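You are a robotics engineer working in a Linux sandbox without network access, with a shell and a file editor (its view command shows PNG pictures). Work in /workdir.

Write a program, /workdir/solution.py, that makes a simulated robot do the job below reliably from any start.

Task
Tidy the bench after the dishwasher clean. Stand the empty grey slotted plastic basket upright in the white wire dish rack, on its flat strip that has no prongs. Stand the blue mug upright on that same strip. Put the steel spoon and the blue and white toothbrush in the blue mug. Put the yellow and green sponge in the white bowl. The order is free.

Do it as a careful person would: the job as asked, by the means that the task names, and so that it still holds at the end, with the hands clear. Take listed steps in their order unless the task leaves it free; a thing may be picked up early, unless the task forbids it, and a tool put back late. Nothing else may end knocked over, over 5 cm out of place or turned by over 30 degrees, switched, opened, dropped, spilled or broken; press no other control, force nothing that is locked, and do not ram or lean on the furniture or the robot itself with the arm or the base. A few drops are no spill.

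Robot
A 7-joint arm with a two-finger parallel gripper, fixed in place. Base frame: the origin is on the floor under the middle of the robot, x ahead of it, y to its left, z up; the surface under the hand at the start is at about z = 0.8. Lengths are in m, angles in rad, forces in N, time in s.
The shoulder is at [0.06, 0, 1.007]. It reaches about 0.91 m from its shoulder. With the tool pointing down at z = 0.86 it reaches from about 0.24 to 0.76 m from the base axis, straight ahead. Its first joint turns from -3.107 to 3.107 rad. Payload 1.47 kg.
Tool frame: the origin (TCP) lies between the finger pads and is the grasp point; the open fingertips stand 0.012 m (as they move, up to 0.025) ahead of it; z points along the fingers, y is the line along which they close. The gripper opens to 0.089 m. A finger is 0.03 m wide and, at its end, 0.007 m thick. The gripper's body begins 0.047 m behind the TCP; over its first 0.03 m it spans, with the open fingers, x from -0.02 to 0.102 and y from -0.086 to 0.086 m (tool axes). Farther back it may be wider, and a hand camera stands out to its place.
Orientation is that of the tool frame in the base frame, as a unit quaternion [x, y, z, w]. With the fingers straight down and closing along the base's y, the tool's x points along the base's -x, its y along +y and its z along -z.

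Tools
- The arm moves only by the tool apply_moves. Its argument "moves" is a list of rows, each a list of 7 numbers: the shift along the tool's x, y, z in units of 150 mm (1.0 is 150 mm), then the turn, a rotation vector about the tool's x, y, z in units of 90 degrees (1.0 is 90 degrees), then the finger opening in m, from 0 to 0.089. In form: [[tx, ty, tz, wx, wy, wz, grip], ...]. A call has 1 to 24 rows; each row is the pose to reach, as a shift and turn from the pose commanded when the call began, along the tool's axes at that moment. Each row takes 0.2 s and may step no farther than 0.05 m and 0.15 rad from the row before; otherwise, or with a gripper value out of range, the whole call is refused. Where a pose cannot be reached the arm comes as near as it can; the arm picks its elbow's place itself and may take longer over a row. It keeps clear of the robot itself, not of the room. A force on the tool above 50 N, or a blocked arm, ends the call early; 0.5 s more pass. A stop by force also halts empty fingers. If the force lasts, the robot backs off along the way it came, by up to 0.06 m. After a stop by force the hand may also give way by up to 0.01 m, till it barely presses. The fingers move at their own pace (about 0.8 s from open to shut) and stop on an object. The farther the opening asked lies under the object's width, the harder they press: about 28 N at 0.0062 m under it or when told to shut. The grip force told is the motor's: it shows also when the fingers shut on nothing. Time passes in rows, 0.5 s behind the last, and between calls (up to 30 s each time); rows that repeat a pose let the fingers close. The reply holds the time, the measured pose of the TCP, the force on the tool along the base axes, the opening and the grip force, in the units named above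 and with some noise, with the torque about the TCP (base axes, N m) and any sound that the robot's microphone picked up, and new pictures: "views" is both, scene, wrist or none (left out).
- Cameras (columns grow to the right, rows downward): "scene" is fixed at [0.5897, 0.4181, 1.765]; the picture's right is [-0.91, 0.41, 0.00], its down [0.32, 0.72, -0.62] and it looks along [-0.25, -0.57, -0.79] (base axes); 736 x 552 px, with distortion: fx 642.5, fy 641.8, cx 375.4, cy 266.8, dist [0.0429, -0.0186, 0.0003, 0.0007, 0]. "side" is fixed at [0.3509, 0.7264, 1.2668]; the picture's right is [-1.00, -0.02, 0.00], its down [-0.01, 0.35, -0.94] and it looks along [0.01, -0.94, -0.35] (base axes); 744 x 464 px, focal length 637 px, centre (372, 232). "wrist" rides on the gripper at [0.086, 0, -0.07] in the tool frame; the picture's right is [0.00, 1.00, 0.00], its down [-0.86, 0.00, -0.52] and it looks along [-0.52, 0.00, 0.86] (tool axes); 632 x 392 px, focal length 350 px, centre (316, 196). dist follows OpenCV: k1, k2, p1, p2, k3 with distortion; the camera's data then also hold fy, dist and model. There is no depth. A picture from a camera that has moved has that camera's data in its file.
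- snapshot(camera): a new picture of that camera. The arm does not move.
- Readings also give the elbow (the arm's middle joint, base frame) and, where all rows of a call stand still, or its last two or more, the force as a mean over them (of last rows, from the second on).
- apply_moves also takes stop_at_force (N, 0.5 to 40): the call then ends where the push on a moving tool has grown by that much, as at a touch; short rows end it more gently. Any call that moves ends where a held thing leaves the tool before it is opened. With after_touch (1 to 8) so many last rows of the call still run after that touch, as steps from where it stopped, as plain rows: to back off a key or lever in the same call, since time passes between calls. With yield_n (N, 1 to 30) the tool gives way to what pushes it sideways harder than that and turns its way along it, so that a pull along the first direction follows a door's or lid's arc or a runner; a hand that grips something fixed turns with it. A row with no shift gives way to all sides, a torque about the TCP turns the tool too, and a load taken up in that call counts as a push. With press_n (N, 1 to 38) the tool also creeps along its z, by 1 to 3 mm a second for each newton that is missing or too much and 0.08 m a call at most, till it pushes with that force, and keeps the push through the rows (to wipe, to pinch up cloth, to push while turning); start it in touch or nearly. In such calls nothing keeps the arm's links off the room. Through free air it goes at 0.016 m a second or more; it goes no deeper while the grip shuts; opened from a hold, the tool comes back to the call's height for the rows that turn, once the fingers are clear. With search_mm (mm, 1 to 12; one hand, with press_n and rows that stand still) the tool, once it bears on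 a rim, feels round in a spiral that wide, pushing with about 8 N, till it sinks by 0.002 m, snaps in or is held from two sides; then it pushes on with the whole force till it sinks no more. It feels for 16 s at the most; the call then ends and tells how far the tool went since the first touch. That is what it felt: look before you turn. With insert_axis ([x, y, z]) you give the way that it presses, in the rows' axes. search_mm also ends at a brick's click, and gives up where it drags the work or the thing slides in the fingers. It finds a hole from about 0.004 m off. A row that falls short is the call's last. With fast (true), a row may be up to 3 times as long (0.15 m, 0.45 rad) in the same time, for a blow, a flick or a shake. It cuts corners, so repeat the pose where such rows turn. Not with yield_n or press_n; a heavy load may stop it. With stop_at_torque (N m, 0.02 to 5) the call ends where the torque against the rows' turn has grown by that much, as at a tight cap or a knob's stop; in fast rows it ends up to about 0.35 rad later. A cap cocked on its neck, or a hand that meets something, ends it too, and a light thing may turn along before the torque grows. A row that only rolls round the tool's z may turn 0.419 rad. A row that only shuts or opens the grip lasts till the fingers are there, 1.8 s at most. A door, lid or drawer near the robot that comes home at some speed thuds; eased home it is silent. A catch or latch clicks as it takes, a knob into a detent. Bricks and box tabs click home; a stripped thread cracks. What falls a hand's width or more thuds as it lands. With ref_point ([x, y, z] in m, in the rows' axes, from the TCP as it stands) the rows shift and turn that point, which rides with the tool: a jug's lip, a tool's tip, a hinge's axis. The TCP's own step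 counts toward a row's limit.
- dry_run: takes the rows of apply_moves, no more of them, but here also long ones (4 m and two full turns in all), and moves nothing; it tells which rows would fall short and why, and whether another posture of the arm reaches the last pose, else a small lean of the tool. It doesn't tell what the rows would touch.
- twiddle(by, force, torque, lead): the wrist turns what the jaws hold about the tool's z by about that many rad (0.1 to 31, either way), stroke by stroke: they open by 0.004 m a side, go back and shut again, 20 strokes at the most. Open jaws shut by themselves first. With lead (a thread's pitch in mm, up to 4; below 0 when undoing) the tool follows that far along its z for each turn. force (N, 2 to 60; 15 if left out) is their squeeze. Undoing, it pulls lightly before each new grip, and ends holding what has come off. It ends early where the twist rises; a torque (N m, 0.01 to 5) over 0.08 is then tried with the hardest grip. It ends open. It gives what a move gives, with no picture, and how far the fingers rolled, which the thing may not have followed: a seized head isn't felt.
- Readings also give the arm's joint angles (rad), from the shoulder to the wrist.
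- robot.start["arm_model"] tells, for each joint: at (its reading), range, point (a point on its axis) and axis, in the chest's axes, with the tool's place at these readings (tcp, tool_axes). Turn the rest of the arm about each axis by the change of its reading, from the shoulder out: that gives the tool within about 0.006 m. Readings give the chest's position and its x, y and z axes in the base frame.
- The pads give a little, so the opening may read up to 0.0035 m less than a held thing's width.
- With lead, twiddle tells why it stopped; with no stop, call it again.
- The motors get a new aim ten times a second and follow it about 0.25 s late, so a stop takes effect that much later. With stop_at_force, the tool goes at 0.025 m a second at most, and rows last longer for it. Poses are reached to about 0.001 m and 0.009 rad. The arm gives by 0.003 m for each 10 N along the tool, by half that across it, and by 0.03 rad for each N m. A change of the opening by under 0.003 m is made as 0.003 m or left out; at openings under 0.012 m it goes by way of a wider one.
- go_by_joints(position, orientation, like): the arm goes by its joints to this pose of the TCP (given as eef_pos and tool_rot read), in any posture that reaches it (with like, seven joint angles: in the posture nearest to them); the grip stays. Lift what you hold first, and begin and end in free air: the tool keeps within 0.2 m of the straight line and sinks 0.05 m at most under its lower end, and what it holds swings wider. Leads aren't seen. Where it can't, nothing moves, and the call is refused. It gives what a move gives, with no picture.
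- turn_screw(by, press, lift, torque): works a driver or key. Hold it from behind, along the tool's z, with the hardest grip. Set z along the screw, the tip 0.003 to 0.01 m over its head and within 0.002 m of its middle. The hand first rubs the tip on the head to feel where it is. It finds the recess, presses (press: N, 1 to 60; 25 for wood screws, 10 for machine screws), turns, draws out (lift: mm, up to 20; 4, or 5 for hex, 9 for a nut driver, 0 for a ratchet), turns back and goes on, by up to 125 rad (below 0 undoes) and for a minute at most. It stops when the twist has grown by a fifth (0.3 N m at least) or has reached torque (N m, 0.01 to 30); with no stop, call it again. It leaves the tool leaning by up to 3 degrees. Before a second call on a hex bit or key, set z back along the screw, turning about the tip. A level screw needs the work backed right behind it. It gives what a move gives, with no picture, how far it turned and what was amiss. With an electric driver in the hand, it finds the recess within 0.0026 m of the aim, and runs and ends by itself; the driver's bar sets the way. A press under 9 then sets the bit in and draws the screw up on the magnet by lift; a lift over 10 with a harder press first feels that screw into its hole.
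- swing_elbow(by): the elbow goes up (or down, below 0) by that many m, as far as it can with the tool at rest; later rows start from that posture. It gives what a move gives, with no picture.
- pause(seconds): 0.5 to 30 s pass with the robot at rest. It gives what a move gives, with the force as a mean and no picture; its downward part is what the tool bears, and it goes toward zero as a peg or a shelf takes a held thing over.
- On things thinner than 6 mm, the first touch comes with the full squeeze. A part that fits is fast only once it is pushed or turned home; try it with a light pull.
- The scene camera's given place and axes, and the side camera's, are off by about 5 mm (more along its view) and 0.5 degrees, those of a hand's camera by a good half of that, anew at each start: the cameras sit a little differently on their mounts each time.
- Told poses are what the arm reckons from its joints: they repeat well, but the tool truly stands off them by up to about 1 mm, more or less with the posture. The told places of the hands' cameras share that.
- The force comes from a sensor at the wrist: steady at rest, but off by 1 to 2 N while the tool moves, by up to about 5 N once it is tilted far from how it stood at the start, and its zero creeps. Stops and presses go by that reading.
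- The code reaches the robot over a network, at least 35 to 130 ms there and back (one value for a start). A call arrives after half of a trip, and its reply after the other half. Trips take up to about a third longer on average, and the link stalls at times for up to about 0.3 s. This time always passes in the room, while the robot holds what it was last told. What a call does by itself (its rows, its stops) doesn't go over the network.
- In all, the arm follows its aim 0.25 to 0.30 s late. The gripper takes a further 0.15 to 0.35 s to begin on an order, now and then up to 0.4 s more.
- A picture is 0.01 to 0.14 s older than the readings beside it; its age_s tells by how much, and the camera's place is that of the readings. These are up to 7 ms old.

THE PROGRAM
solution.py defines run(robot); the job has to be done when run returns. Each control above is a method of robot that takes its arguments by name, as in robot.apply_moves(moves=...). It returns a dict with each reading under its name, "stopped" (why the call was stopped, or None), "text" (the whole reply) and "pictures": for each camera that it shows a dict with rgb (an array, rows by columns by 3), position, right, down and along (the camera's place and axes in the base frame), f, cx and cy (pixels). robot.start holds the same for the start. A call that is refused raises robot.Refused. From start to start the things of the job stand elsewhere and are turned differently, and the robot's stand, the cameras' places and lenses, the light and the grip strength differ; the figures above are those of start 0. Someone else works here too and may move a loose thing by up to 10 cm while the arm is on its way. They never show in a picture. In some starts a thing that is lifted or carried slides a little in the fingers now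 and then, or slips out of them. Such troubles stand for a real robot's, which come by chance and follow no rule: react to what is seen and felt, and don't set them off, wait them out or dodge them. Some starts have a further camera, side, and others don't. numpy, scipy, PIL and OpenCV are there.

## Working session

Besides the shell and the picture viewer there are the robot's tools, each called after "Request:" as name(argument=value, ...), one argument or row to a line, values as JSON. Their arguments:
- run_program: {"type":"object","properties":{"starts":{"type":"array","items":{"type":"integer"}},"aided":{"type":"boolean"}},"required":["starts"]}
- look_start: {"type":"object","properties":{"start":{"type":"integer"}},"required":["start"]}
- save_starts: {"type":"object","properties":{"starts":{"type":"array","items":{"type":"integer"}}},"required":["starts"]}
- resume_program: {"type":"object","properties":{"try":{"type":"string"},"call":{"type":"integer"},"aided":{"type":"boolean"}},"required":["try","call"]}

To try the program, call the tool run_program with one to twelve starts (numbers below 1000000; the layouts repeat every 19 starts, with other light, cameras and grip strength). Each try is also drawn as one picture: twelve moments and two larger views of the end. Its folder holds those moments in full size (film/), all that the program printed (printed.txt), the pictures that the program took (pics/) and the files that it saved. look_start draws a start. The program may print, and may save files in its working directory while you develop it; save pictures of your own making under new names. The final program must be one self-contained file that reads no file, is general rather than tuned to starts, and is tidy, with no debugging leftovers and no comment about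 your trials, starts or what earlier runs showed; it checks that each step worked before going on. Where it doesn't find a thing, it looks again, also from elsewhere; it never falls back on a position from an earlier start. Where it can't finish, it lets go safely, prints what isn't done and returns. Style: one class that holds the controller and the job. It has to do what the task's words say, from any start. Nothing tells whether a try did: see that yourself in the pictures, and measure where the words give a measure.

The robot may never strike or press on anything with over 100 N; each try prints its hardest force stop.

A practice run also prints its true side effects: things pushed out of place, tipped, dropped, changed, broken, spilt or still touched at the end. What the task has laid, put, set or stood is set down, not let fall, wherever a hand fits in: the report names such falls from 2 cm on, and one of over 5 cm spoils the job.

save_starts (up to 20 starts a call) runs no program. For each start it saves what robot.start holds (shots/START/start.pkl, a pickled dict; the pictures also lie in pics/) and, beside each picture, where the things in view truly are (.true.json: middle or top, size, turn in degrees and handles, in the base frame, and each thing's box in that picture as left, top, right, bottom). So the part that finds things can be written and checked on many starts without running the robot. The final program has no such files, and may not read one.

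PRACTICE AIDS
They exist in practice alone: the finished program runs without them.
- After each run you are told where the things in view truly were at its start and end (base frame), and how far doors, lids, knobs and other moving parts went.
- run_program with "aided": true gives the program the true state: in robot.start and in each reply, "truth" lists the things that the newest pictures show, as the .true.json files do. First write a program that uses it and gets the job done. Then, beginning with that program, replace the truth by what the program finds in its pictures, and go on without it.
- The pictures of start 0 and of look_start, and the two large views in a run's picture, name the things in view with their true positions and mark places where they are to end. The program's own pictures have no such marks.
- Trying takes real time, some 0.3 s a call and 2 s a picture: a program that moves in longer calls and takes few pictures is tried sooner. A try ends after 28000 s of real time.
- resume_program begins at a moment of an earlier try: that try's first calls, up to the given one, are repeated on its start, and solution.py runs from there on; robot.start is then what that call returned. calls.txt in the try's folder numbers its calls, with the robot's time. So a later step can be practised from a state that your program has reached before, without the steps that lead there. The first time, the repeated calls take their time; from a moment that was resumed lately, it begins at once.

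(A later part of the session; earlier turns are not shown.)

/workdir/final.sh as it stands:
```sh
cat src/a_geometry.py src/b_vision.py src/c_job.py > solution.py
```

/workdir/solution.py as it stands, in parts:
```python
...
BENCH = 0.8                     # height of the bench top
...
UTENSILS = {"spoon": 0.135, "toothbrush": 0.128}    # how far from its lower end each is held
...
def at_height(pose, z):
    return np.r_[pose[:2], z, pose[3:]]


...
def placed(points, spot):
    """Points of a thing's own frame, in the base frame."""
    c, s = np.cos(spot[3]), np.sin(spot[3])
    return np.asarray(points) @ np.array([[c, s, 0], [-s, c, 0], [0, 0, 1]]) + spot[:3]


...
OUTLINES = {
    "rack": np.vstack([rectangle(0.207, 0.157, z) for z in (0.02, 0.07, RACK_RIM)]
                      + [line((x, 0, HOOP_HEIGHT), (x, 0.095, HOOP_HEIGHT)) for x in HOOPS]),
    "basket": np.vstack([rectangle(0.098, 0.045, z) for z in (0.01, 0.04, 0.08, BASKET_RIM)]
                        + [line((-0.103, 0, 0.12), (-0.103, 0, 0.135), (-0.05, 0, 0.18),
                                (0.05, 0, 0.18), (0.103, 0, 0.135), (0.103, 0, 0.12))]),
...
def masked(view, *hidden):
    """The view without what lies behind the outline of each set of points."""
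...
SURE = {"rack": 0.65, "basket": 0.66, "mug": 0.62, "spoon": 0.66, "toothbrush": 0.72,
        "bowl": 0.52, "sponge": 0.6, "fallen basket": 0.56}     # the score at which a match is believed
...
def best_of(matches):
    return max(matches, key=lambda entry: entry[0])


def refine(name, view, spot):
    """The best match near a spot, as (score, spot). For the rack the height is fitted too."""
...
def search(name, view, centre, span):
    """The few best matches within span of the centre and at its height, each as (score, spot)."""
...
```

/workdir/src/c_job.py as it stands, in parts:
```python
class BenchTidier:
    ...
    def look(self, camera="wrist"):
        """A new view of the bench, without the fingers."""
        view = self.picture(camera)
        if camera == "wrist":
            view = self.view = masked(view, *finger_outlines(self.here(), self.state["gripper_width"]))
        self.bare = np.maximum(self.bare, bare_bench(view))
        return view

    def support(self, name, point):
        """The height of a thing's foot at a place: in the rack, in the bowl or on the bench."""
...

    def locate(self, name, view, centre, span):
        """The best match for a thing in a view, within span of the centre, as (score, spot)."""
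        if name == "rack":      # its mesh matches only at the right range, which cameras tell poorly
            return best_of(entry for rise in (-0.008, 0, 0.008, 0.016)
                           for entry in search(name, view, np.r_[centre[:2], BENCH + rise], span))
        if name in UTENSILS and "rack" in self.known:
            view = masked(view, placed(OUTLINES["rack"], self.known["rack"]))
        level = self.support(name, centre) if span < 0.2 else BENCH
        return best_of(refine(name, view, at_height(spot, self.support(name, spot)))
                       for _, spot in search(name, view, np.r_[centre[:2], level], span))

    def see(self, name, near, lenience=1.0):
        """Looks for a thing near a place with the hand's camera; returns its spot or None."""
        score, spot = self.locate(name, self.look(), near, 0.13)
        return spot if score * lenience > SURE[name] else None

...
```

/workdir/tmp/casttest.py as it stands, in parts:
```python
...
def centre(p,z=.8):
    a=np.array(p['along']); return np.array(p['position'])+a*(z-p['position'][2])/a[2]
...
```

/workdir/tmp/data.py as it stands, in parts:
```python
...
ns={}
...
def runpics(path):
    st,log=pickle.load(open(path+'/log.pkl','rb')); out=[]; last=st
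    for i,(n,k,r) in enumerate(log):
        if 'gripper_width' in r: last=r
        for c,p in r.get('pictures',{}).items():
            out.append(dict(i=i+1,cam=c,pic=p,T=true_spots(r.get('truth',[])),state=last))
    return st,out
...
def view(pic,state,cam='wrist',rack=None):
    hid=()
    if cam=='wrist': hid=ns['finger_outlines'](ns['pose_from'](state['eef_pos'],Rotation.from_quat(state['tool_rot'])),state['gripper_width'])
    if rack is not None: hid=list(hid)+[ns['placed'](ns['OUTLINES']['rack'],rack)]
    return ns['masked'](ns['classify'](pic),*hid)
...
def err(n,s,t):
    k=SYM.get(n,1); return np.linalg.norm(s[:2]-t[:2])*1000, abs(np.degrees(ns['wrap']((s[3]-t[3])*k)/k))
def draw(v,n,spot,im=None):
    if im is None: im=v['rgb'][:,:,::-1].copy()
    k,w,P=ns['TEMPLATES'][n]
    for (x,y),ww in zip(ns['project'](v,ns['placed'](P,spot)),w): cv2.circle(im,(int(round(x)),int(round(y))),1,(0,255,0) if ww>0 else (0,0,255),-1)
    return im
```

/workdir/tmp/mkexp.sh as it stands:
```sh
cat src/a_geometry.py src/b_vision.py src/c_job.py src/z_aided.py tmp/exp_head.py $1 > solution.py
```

```bash
cd /workdir; for s in 17 18 15; do echo == $s; grep -E "DROPPED|TROUBLE|Not done|release|seat|grip" runs/050_start$s/debug.txt | cut -c1-200; done
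```

```text
== 17
[18 t=51] grip basket 0.0096 27.7
[22 t=64] release basket [ 0.405 -0.562  0.995 -1.573  0.267 -0.003]
[46 t=109] grip mug 0.0075 28.0
[49 t=121] release mug [ 0.437 -0.395  0.919  1.133  0.     0.004]
[76 t=169] grip spoon 0.0108 27.7
[80 t=178] DROPPED spoon 0.082 ([0.58, -0.241, 0.809], 17, array([-0.282,  0.091,  0.009]))
[80 t=178] TROUBLE the spoon slipped from the fingers | None [ 0.468 -0.224  1.055 -1.382  1.396  0.006]
[102 t=210] grip spoon 0.0075 28.2
[107 t=220] release spoon [ 0.571 -0.116  0.828 -0.672  0.351 -0.001]
[121 t=245] grip spoon 0.0111 28.5
[125 t=253] DROPPED spoon 0.053 ([0.569, -0.263, 0.809], 4, array([-0.26 ,  0.08 ,  0.009]))
[125 t=253] TROUBLE the spoon slipped from the fingers | None [ 0.467 -0.247  1.077 -1.415  1.394 -0.003]
[149 t=290] grip spoon 0.0069 28.0
[154 t=301] release spoon [ 0.466 -0.127  0.827 -0.291  0.    -0.209]
[168 t=326] grip spoon 0.0108 27.7
[173 t=336] DROPPED spoon 0.032 ([0.59, -0.288, 0.809], 17, array([-0.235,  0.101,  0.009]))
[173 t=336] TROUBLE the spoon slipped from the fingers | None [ 0.446 -0.302  1.095  0.204  1.393 -0.003]
[197 t=375] grip spoon 0.0 22.4
[197 t=375] TROUBLE the fingers missed the spoon | None [ 0.558 -0.277  0.834 -0.299 -0.004 -0.632]
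== 18
[18 t=52] grip basket 0.0096 28.6
[22 t=64] release basket [ 0.403 -0.658  0.995 -1.57   0.442 -0.003]
[57 t=124] grip mug 0.0077 27.6
[62 t=141] release mug [ 0.439 -0.47   0.901 -1.402 -0.    -0.003]
[88 t=183] grip spoon 0.0109 27.8
[93 t=193] DROPPED spoon 0.031 ([0.559, -0.359, 0.809], 17, array([-0.259,  0.073,  0.009]))
[93 t=193] TROUBLE the spoon slipped from the fingers | None [ 0.437 -0.368  1.096 -1.474  1.4    0.003]
[117 t=231] grip spoon 0.0068 27.9
[122 t=240] release spoon [ 0.474 -0.247  0.827  3.065  0.     0.208]
[138 t=270] grip spoon 0.0109 27.8
[142 t=277] DROPPED spoon 0.06 ([0.536, -0.37, 0.809], 14, array([-0.248,  0.05 ,  0.009]))
[142 t=277] TROUBLE the spoon slipped from the fingers | None [ 0.414 -0.362  1.073  0.06   1.395  0.012]
[161 t=306] TROUBLE the hand met something on its way to the spoon | stopped in row 9: the force on the tool changed by as much as was asked; the commanded pose now lies on the row's line, as far alon
[182 t=338] grip spoon 0.0056 26.8
[187 t=349] release spoon [ 0.437 -0.233  0.837 -0.405  0.372 -0.418]
[202 t=374] grip spoon 0.0109 28.0
[206 t=382] DROPPED spoon 0.034 ([0.538, -0.297, 0.809], 14, array([-0.321,  0.052,  0.009]))
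[206 t=382] TROUBLE the spoon slipped from the fingers | None [ 0.416 -0.39   1.095  0.011  1.397  0.027]
[227 t=413] grip spoon 0.0109 27.7
[231 t=420] DROPPED spoon 0.039 ([0.531, -0.286, 0.809], 0, array([-0.332,  0.045,  0.009]))
[231 t=420] TROUBLE the spoon slipped from the fingers | None [ 0.413 -0.378  1.084  0.058  1.395 -0.007]
[256 t=455] grip spoon 0.0109 27.9
[260 t=462] DROPPED spoon 0.074 ([0.531, -0.287, 0.809], 14, array([-0.331,  0.045,  0.009]))
[260 t=462] TROUBLE the spoon slipped from the fingers | None [ 0.413 -0.347  1.061  0.081  1.398  0.015]
[282 t=497] grip spoon 0.0109 27.9
[286 t=504] DROPPED spoon 0.066 ([0.525, -0.267, 0.809], 4, array([-0.351,  0.039,  0.009]))
[286 t=504] TROUBLE the spoon slipped from the fingers | None [ 0.411 -0.348  1.061  0.092  1.395 -0.004]
[308 t=537] grip spoon 0.0109 28.0
[312 t=544] DROPPED spoon 0.035 ([0.556, -0.344, 0.809], 17, array([-0.274,  0.07 ,  0.009]))
[312 t=544] TROUBLE the spoon slipped from the fingers | None [ 0.42  -0.387  1.094  0.048  1.395 -0.001]
[334 t=578] grip spoon 0.0109 27.2
[336 t=584] seat spoon 0mm 0deg true (array([-0.034, -0.   ,  0.017]), 81) 0.0109
[340 t=593] release spoon [ 0.407 -0.474  0.956 -0.081  1.258  0.01 ]
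== 15
[19 t=50] grip basket 0.0092 27.7
[23 t=61] release basket [ 0.464 -0.165  0.996 -1.497 -0.     0.   ]
[50 t=109] grip basket 0.0092 27.7
[53 t=114] release basket [ 0.464 -0.165  0.996  1.646  0.004  0.001]
[76 t=166] grip mug 0.0076 27.8
[82 t=186] release mug [ 0.509 -0.356  0.902  1.208 -0.     0.   ]
[109 t=234] grip spoon 0.0108 27.9
[114 t=247] DROPPED spoon 0.038 ([0.62, 0.185, 0.809], 2, array([-0.399,  0.1  ,  0.009]))
[114 t=247] TROUBLE the spoon slipped from the fingers | None [ 0.583  0.006  1.092  0.9    1.399 -0.02 ]
[137 t=283] grip spoon 0.0108 27.7
[142 t=292] DROPPED spoon 0.045 ([0.611, 0.145, 0.809], 0, array([-0.36 ,  0.088,  0.009]))
[142 t=292] TROUBLE the spoon slipped from the fingers | None [0.533 0.01  1.095 0.881 1.397 0.005]
[164 t=328] grip spoon 0.0108 27.4
[168 t=337] DROPPED spoon 0.083 ([0.624, 0.141, 0.809], 14, array([-0.355,  0.1  ,  0.009]))
[168 t=337] TROUBLE the spoon slipped from the fingers | None [0.519 0.042 1.095 0.773 1.399 0.015]
[191 t=374] grip spoon 0.0105 28.1
[196 t=383] DROPPED spoon 0.038 ([0.593, 0.143, 0.809], 17, array([-0.359,  0.07 ,  0.009]))
[196 t=383] TROUBLE the spoon slipped from the fingers | None [ 0.527 -0.     1.095  0.698  1.397 -0.003]
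[218 t=421] grip spoon 0.0108 27.6
[222 t=429] DROPPED spoon 0.071 ([0.617, 0.127, 0.809], 14, array([-0.342,  0.092,  0.009]))
[222 t=429] TROUBLE the spoon slipped from the fingers | None [0.524 0.03  1.095 0.756 1.397 0.004]
[247 t=466] grip spoon 0.0105 28.2
[252 t=475] DROPPED spoon 0.064 ([0.617, 0.143, 0.809], 14, array([-0.358,  0.094,  0.009]))
[252 t=475] TROUBLE the spoon slipped from the fingers | None [ 0.533  0.025  1.095  0.758  1.394 -0.012]
[274 t=509] grip spoon 0.0108 27.9
[278 t=518] DROPPED spoon 0.024 ([0.612, 0.118, 0.809], 17, array([-0.333,  0.087,  0.009]))
[278 t=518] TROUBLE the spoon slipped from the fingers | None [ 0.53  -0.006  1.095  0.673  1.392  0.009]
[301 t=554] grip spoon 0.0108 28.0
[304 t=562] seat spoon 0mm 0deg true (array([-0.034,  0.   ,  0.018]), 81) 0.0108
[308 t=572] release spoon [ 0.48  -0.341  0.958  0.02   1.253 -0.007]
```

```bash
cd /workdir && tail -22 runs/050_start17/debug.txt | cut -c1-220; cat runs/050_start15/printed.txt; echo; tail -22 runs/050_start15/debug.txt | cut -c1-200
```

```text
[190 t=361] match spoon 0.13 0.82 [ 0.58  -0.292  0.8    2.841] err 11mm -1deg z=0.93
[191 t=365] feel None False [ 0. -0.  0.] [0.0, 0.4, 0.1] 0.0321
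[192 t=365] match spoon 0.13 0.76 [ 0.579 -0.29   0.8    2.916] err 12mm 3deg z=0.87
[193 t=368] feel None False [0.001 0.001 0.002] [0.8, 1.4, 2.4] 0.0324
[194 t=370] feel None True [ 0.    -0.001  0.004] [0.7, 0.8, 3.2] 0.0279
[196 t=374] feel None True [-0.001 -0.002  0.007] [0.3, 0.8, 2.9] 0.0147
[197 t=375] grip spoon 0.0 22.4
[197 t=375] TROUBLE the fingers missed the spoon | None [ 0.558 -0.277  0.834 -0.299 -0.004 -0.632]
[205 t=387] match mug 0.13 1.15 [ 0.404 -0.383  0.824  5.224] err 4mm 2deg z=1.10
[208 t=390] match spoon 0.13 0.58 [ 0.58  -0.308  0.8    2.893] err 4mm 1deg z=1.10
[209 t=390] match spoon 0.7 0.46 [ 0.649 -0.618  0.8    1.57 ] err 318mm -75deg z=1.10
[210 t=390] match spoon 0.7 0.79 [ 0.588 -0.317  0.8    2.869] err 11mm -1deg z=1.10
[213 t=393] match spoon 0.13 0.57 [ 0.583 -0.308  0.8    2.944] err 2mm 4deg z=1.10
[216 t=396] match spoon 0.3 0.65 [ 0.584 -0.31   0.8    2.864] err 3mm -1deg z=1.16
[219 t=399] match spoon 0.13 0.55 [ 0.582 -0.309  0.8    2.925] err 3mm 3deg z=1.10
[223 t=405] match spoon 0.3 0.44 [0.7   0.358 0.8   0.075] err 675mm -161deg z=1.16
[227 t=411] match spoon 0.3 0.46 [ 0.221 -0.338  0.8    1.664] err 364mm -70deg z=1.16
[232 t=421] match spoon 0.3 0.43 [0.643 0.368 0.8   3.037] err 678mm 9deg z=1.16
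[236 t=427] match spoon 0.3 0.46 [ 0.296 -0.16   0.8    3.033] err 324mm 9deg z=1.16
[240 t=432] match spoon 0.3 0.44 [ 0.335 -0.162  0.8    2.921] err 288mm 2deg z=1.16
[244 t=438] match spoon 0.3 0.45 [ 0.331 -0.164  0.8    3.014] err 291mm 8deg z=1.16
[248 t=445] match spoon 0.3 0.42 [0.224 0.134 0.8   4.617] err 569mm 100deg z=1.16

[270 t=503] feel None False [ 0. -0. -0.] [-0.8, 0.0, 0.7] 0.0316
[271 t=503] match spoon 0.13 0.89 [0.61  0.138 0.8   3.631] err 8mm 0deg z=0.87
[272 t=505] feel None False [-0.  0. -0.] [-0.7, 0.4, 0.5] 0.0316
[273 t=508] feel None True [-0.     0.     0.008] [-0.9, 0.0, 0.8] 0.0316
[274 t=509] grip spoon 0.0108 27.9
[278 t=518] DROPPED spoon 0.024 ([0.612, 0.118, 0.809], 17, array([-0.333,  0.087,  0.009]))
[278 t=518] TROUBLE the spoon slipped from the fingers | None [ 0.53  -0.006  1.095  0.673  1.392  0.009]
[286 t=530] match mug 0.13 1.09 [ 0.476 -0.342  0.824  0.995] err 3mm -1deg z=1.10
[289 t=534] match spoon 0.13 0.86 [0.607 0.119 0.8   3.729] err 5mm -1deg z=1.10
[293 t=538] match spoon 0.13 0.89 [0.608 0.12  0.8   3.729] err 4mm -1deg z=1.10
[296 t=544] match spoon 0.13 0.98 [0.606 0.116 0.8   3.743] err 6mm -1deg z=0.95
[297 t=548] feel None False [-0.  0. -0.] [-1.4, -0.1, 0.5] 0.0324
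[298 t=548] match spoon 0.13 0.94 [0.606 0.113 0.8   3.72 ] err 8mm -2deg z=0.88
[299 t=551] feel None False [ 0.001 -0.001  0.   ] [-0.8, 0.0, 0.5] 0.0324
[300 t=552] feel None True [-0.    -0.     0.008] [-1.3, 0.0, 1.3] 0.0324
[301 t=554] grip spoon 0.0108 28.0
[304 t=562] seat spoon 0mm 0deg true (array([-0.034,  0.   ,  0.018]), 81) 0.0108
[306 t=567] feel spoon False [-0.    -0.001 -0.001] [-1.7, 0.0, -0.4] 0.0108
[307 t=570] feel spoon False [ 0.001  0.001 -0.   ] [-1.8, 0.1, -0.2] 0.0108
[308 t=572] feel spoon True [-0.    -0.     0.007] [-2.1, 0.2, -0.3] 0.0108
[308 t=572] release spoon [ 0.48  -0.341  0.958  0.02   1.253 -0.007]
[315 t=583] match mug 0.13 1.01 [ 0.476 -0.343  0.824  0.96 ] err 2mm -3deg z=1.10
```

```bash
cd /workdir && sh final.sh; head -48 runs/050_start15/debug.txt | cut -c1-200
```

```text
[0 t=0] match rack 0.7 1.26 [ 0.545 -0.211  0.799  4.776] err 14mm -0deg z=1.11
[0 t=0] match bowl 0.7 0.94 [0.762 0.149 0.8   0.032] err 12mm -0deg z=1.11
[0 t=0] match basket 0.7 0.92 [0.573 0.154 0.8   3.054] err 9mm -0deg z=1.11
[0 t=0] match mug 0.7 1.00 [0.435 0.438 0.8   1.761] err 8mm 5deg z=1.11
[0 t=0] match sponge 0.7 0.98 [0.552 0.339 0.8   2.613] err 8mm -1deg z=1.11
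[0 t=0] match toothbrush 0.7 1.01 [0.288 0.222 0.8   1.648] err 11mm 0deg z=1.11
[5 t=24] match rack 0.13 1.21 [ 0.551 -0.22   0.805  4.784] err 3mm 0deg z=1.10
[9 t=35] match fallen basket 0.13 0.45 [0.567 0.138 0.8   3.052]  z=1.10
[12 t=37] match basket 0.13 0.91 [0.574 0.148 0.8   3.067] err 6mm 1deg z=1.10
[15 t=40] match basket 0.13 0.87 [0.572 0.152 0.8   3.067] err 8mm 1deg z=1.09
[16 t=44] feel None False [ 0.     0.001 -0.001] [-0.1, 0.0, -0.4] 0.0599
[17 t=44] match basket 0.13 0.82 [0.571 0.146 0.8   3.054] err 8mm -0deg z=1.02
[18 t=48] feel None False [0. 0. 0.] [0.0, 0.0, -0.1] 0.0599
[19 t=50] grip basket 0.0092 27.7
[22 t=59] feel basket False [ 0.     0.    -0.001] [-0.2, 0.3, -2.0] 0.0092
[23 t=61] feel basket True [ 0.001 -0.     0.012] [0.0, 0.2, -2.1] 0.0092
[23 t=61] release basket [ 0.464 -0.165  0.996 -1.497 -0.     0.   ]
[30 t=71] match rack 0.13 1.02 [ 0.55  -0.22   0.802  4.788] err 3mm 0deg z=1.10
[33 t=80] match basket 0.13 0.80 [ 0.468 -0.236  0.824  1.643] err 64mm 0deg z=1.10
[36 t=82] match basket 0.13 0.77 [ 0.461 -0.201  0.824  1.648] err 29mm 0deg z=1.10
[40 t=88] match basket 0.13 0.75 [ 0.464 -0.241  0.824  1.631] err 69mm -1deg z=1.12
[43 t=94] match basket 0.13 0.86 [ 0.459 -0.172  0.824  1.644] err 6mm 0deg z=1.10
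[46 t=99] match basket 0.13 0.78 [ 0.461 -0.177  0.824  1.657] err 6mm 1deg z=1.12
[47 t=103] feel None False [0. 0. 0.] [-0.1, 0.0, 0.2] 0.0599
[48 t=103] match basket 0.13 0.77 [ 0.465 -0.174  0.824  1.631] err 2mm -1deg z=1.05
[49 t=106] feel None False [ 0.001 -0.     0.   ] [-0.2, 0.2, -0.3] 0.0599
[50 t=109] grip basket 0.0092 27.7
[52 t=112] feel basket False [ 0. -0.  0.] [0.0, 0.6, -1.8] 0.0092
[53 t=114] feel basket True [ 0.001 -0.001  0.012] [-0.4, 0.1, 0.0] 0.0092
[53 t=114] release basket [ 0.464 -0.165  0.996  1.646  0.004  0.001]
[59 t=126] match rack 0.13 1.03 [ 0.551 -0.22   0.799  4.786] err 3mm 0deg z=1.10
[62 t=135] match basket 0.13 0.96 [ 0.463 -0.161  0.824  1.644] err 1mm 0deg z=1.10
[65 t=138] match rack 0.13 1.03 [ 0.55  -0.22   0.802  4.786] err 4mm 0deg z=1.10
[69 t=151] match mug 0.13 1.02 [0.434 0.43  0.8   1.637] err 3mm -2deg z=1.10
[72 t=156] match mug 0.13 0.99 [0.436 0.428 0.8   1.705] err 2mm 2deg z=1.00
[73 t=160] feel None False [0.001 0.    0.   ] [0.1, 0.4, -0.1] 0.04
[74 t=160] match mug 0.13 0.89 [0.437 0.43  0.8   1.658] err 1mm -1deg z=0.93
[75 t=164] feel None False [-0. -0.  0.] [0.0, 0.6, -0.4] 0.04
[76 t=166] grip mug 0.0076 27.8
[80 t=182] feel mug False [-0.001  0.     0.   ] [-0.4, 0.2, -2.9] 0.0076
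[81 t=184] feel mug False [ 0. -0.  0.] [-0.3, 0.4, -3.0] 0.0076
[82 t=186] feel mug True [0.    0.    0.013] [-0.3, 0.4, -3.0] 0.0076
[82 t=186] release mug [ 0.509 -0.356  0.902  1.208 -0.     0.   ]
[89 t=198] match rack 0.13 0.96 [ 0.55  -0.22   0.8    4.786] err 3mm 0deg z=1.10
[92 t=206] match mug 0.13 1.10 [ 0.475 -0.343  0.824  0.953] err 2mm -3deg z=1.10
[95 t=208] match mug 0.13 1.11 [ 0.476 -0.342  0.824  0.995] err 3mm -1deg z=1.10
[96 t=208] match spoon 0.7 0.82 [0.416 0.094 0.8   6.224] err 10mm 1deg z=1.10
[100 t=214] match spoon 0.13 0.74 [0.417 0.083 0.8   6.21 ] err 2mm -0deg z=1.10
```

```bash
cd /workdir && for f in runs/0[2345]*/debug.txt; do awk -v f=$f '/match basket 0.13/ && /0.824/ {n++; if (match($0,/err [0-9]+mm/)) {e=substr($0,RSTART+4,RLENGTH-6)+0; if (e>20) {b++; print f, $0}}} END{print "TOT", n+0, b+0}' $f; done > tmp/bk.txt; grep -v TOT tmp/bk.txt | cut -c1-170; awk '/TOT/{n+=$2;b+=$3}END{print n,b}' tmp/bk.txt
```

```text
runs/036_start1049/debug.txt [30 t=70] match basket 0.13 0.66 [ 0.425 -0.722  0.824  1.575] err 53mm 7deg z=1.12
runs/036_start1049/debug.txt [38 t=80] match basket 0.13 0.67 [ 0.425 -0.722  0.824  1.575] err 53mm 7deg z=1.12
runs/047_start114/debug.txt [34 t=76] match basket 0.13 0.68 [ 0.433 -0.653  0.824 -0.009] err 58mm -85deg z=1.12
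runs/047_start115/debug.txt [37 t=107] match basket 0.13 0.69 [ 0.772 -0.056  0.824  2.349] err 28mm 1deg z=1.10
runs/050_start15/debug.txt [33 t=80] match basket 0.13 0.80 [ 0.468 -0.236  0.824  1.643] err 64mm 0deg z=1.10
runs/050_start15/debug.txt [36 t=82] match basket 0.13 0.77 [ 0.461 -0.201  0.824  1.648] err 29mm 0deg z=1.10
runs/050_start15/debug.txt [40 t=88] match basket 0.13 0.75 [ 0.464 -0.241  0.824  1.631] err 69mm -1deg z=1.12
136 7
```

```bash
cd /workdir && cat tmp/sheet.py; ls runs/050_start15/pics | head -30
```

```text
import sys,cv2,numpy as np
out,d,*ns=sys.argv[1:]
ims=[]
for n in ns:
    im=cv2.resize(cv2.imread(f'{d}/pics/{n}.png'),(632,392)); cv2.putText(im,n,(5,20),0,.7,(0,255,255),2); ims.append(im)
while len(ims)%2: ims.append(ims[0]*0)
cv2.imwrite(out,np.vstack([np.hstack(ims[i:i+2]) for i in range(0,len(ims),2)]))
000_scene.json
000_scene.png
000_side.json
000_side.png
000_wrist.json
000_wrist.png
006_wrist.json
006_wrist.png
011_wrist.json
011_wrist.png
014_wrist.json
014_wrist.png
018_wrist.json
018_wrist.png
020_wrist.json
020_wrist.png
037_wrist.json
037_wrist.png
041_wrist.json
041_wrist.png
044_wrist.json
044_wrist.png
049_wrist.json
049_wrist.png
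053_wrist.json
053_wrist.png
057_wrist.json
057_wrist.png
059_wrist.json
059_wrist.png
```

```bash
cd /workdir && cat > tmp/bk.py <<'E'
import sys; sys.path.insert(0,'/workdir/tmp')
import data, numpy as np, cv2
from data import ns
ims=[]
for d,idx in (('runs/050_start15',(33,36,40,62)),('runs/036_start1049',(30,)),('runs/047_start114',(34,))):
    st,pics=data.runpics(d)
    for p in pics:
        if p['i'] in idx:
            v=data.view(p['pic'],p['state']); t=p['T']['basket']
            sc,sp=ns['refine']('basket',v,t)
            best=ns['best_of'](ns['search']('basket',v,t,.13))
            print(d,p['i'],'true',round(sc,2),data.err('basket',sp,t),'best',round(best[0],2),data.err('basket',best[1],t))
            ims.append(cv2.resize(data.draw(v,'basket',best[1]),(632,392)))
cv2.imwrite('tmp/a.png',np.vstack([np.hstack(ims[i:i+2]) for i in range(0,len(ims),2)]))
E
python3 tmp/bk.py
```

```text
Traceback (most recent call last):
  File "/workdir/tmp/bk.py", line 11, in <module>
    best=ns['best_of'](ns['search']('basket',v,t,.13))
                       ~~~~~~~~~~~~^^^^^^^^^^^^^^^^^^
  File "<string>", line 217, in search
ValueError: operands could not be broadcast together with shapes (4,) (133,133,3) 
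```

View /workdir/tmp/a.png

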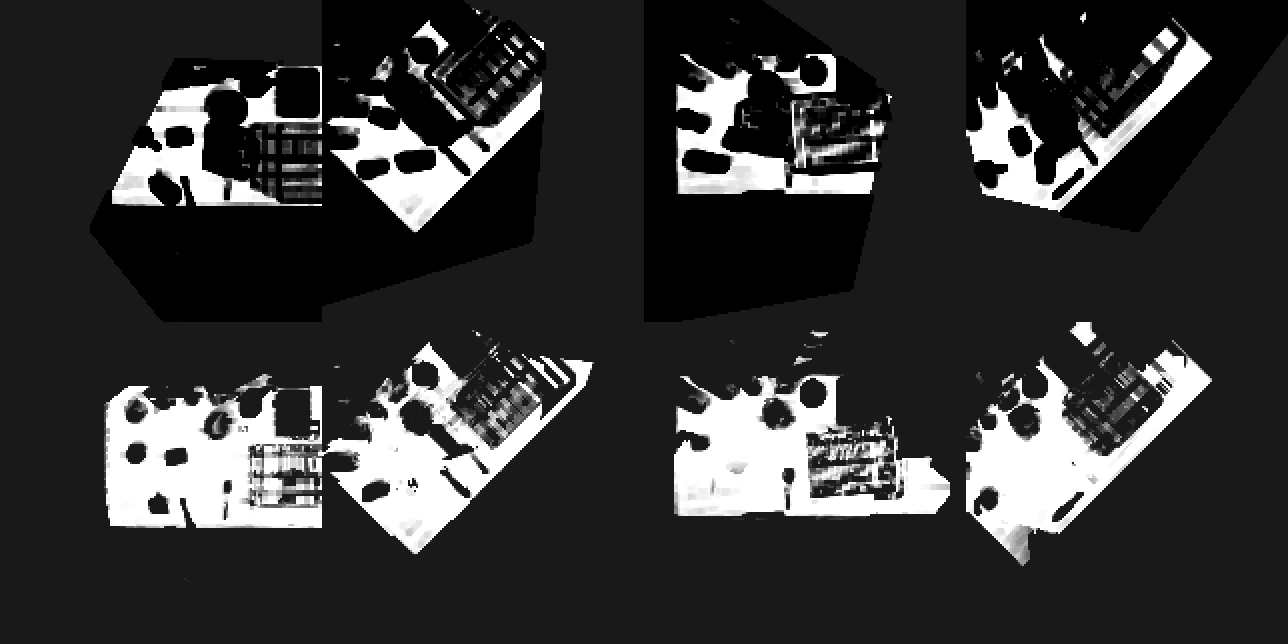

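```bash
cd /workdir && sed -i "s/('basket',v,t,.13)/('basket',v,t[:3],.13)/" tmp/bk.py && python3 tmp/bk.py
```

```text
runs/050_start15 33 true 0.84 (np.float64(9.013878188659982), np.float64(0.49822416967897387)) best 0.84 (np.float64(9.013878188659982), np.float64(0.5622554303017224))
runs/050_start15 36 true 0.65 (np.float64(9.433981132056612), np.float64(0.0)) best 0.74 (np.float64(66.00189391222042), np.float64(0.064031260622774))
runs/050_start15 40 true 0.61 (np.float64(5.3150729063673285), np.float64(0.0)) best 0.7 (np.float64(70.00714249274856), np.float64(0.064031260622774))
runs/050_start15 62 true 0.97 (np.float64(1.1180339887498958), np.float64(0.49822416967897387)) best 0.97 (np.float64(1.1180339887498958), np.float64(0.4341929090561744))
runs/036_start1049 30 true 0.57 (np.float64(5.700877125495748), np.float64(1.2455604241974219)) best 0.63 (np.float64(54.00000000000005), np.float64(7.715197244419006))
runs/047_start114 34 true 0.73 (np.float64(1.1180339887499207), np.float64(1.9928966787158955)) best 0.72 (np.float64(0.7071067811865874), np.float64(1.4736820000158413))
```

View /workdir/tmp/a.png

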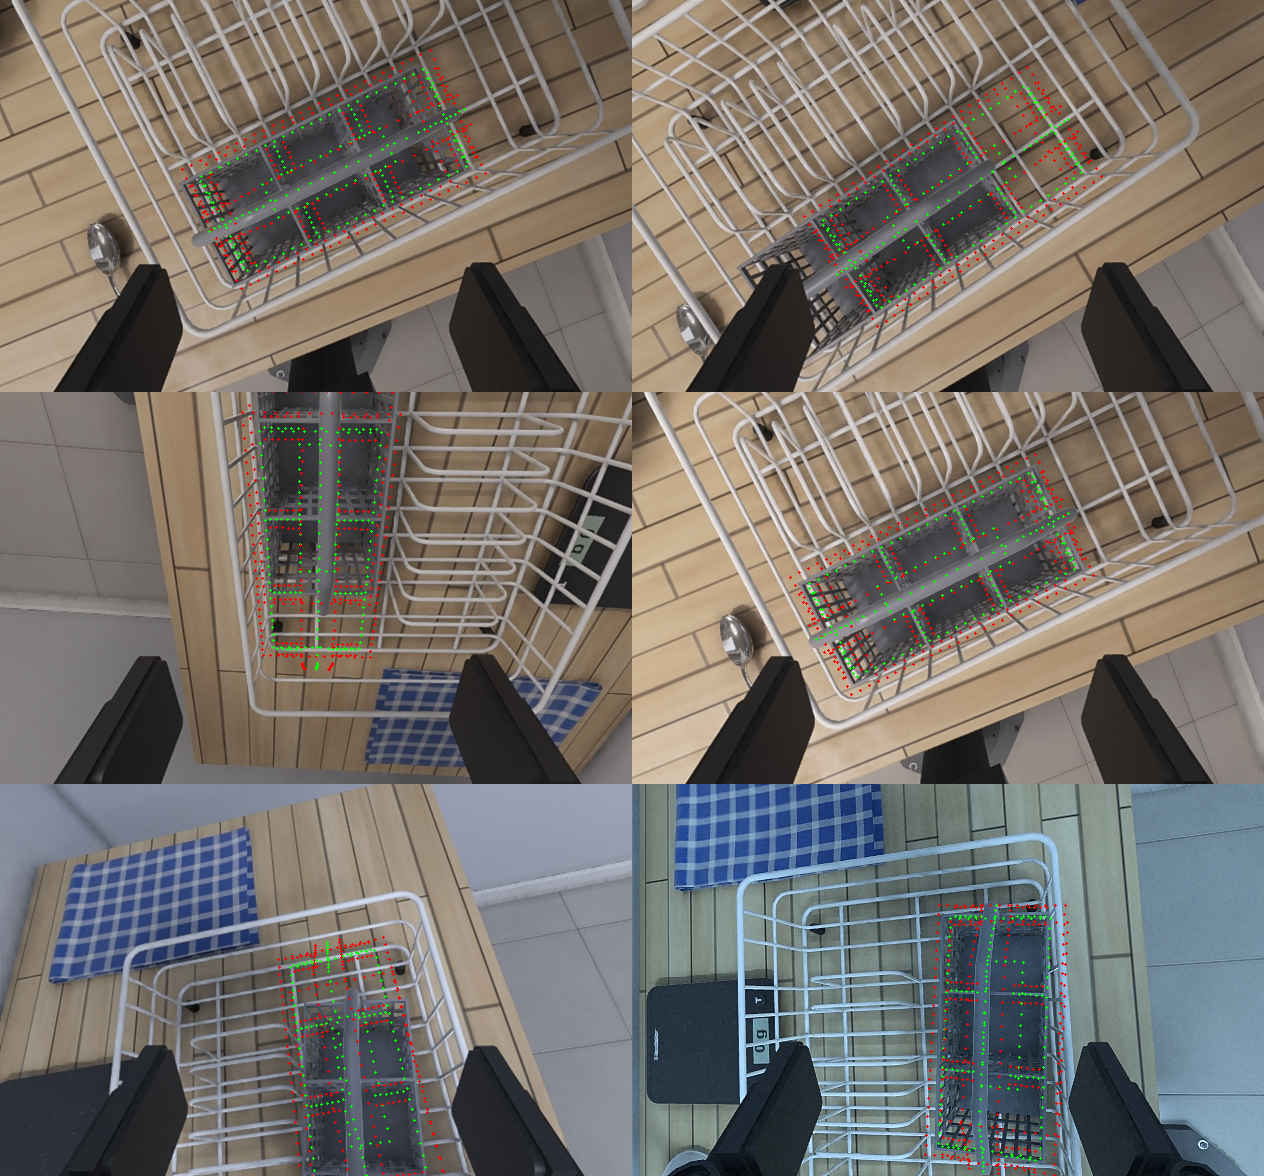

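```bash
cd /workdir && python3 - <<'E'
p='src/c_job.py'; s=open(p).read()
old=s[s.index('    def locate(self, name, view, centre, span):'):s.index('        return spot if score * lenience > SURE[name] else None')]
new='''    def locate(self, name, view, centre, span, expected=()):
        """The best match for a thing, within span of the centre or at an expected spot."""
        if name == "rack":      # its mesh matches only at the right range, which cameras tell poorly
            return best_of(entry for rise in (-0.008, 0, 0.008, 0.016)
                           for entry in search(name, view, np.r_[centre[:2], BENCH + rise], span))
        if name in UTENSILS and "rack" in self.known:
            view = masked(view, placed(OUTLINES["rack"], self.known["rack"]))
        level = self.support(name, centre) if span < 0.2 else BENCH
        spots = [spot for _, spot in search(name, view, np.r_[centre[:2], level], span)]
        return best_of(refine(name, view, at_height(spot, self.support(name, spot)))
                       for spot in [*spots, *expected])

    def see(self, name, near, lenience=1.0):
        """Looks for a thing near a spot with the hand's camera; returns its spot or None."""
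        score, spot = self.locate(name, self.look(), near, 0.13, [near])
'''
open(p,'w').write(s.replace(old,new))
p='src/z_aided.py'; s=open(p).read()
s=s.replace("def locate(self, name, view, centre, span):\n        found = [super().locate(name, view, centre, span)]","def locate(self, name, view, centre, span, *more):\n        found = [super().locate(name, view, centre, span, *more)]")
open(p,'w').write(s)
E
grep -n "self.see(" src/c_job.py; sh final.sh; python3 -c "import solution"; python3 -m pyflakes solution.py 2>&1 | head
```

```text
247:                guess, spot = spot, self.see(name, spot)
318:        seen = self.see(name, spot, lenience)
354:        seen = self.see(name, self.known[name], lenience=0.85)
710:            spot = self.see("fallen basket", last)
python3.13: No module named pyflakes
```

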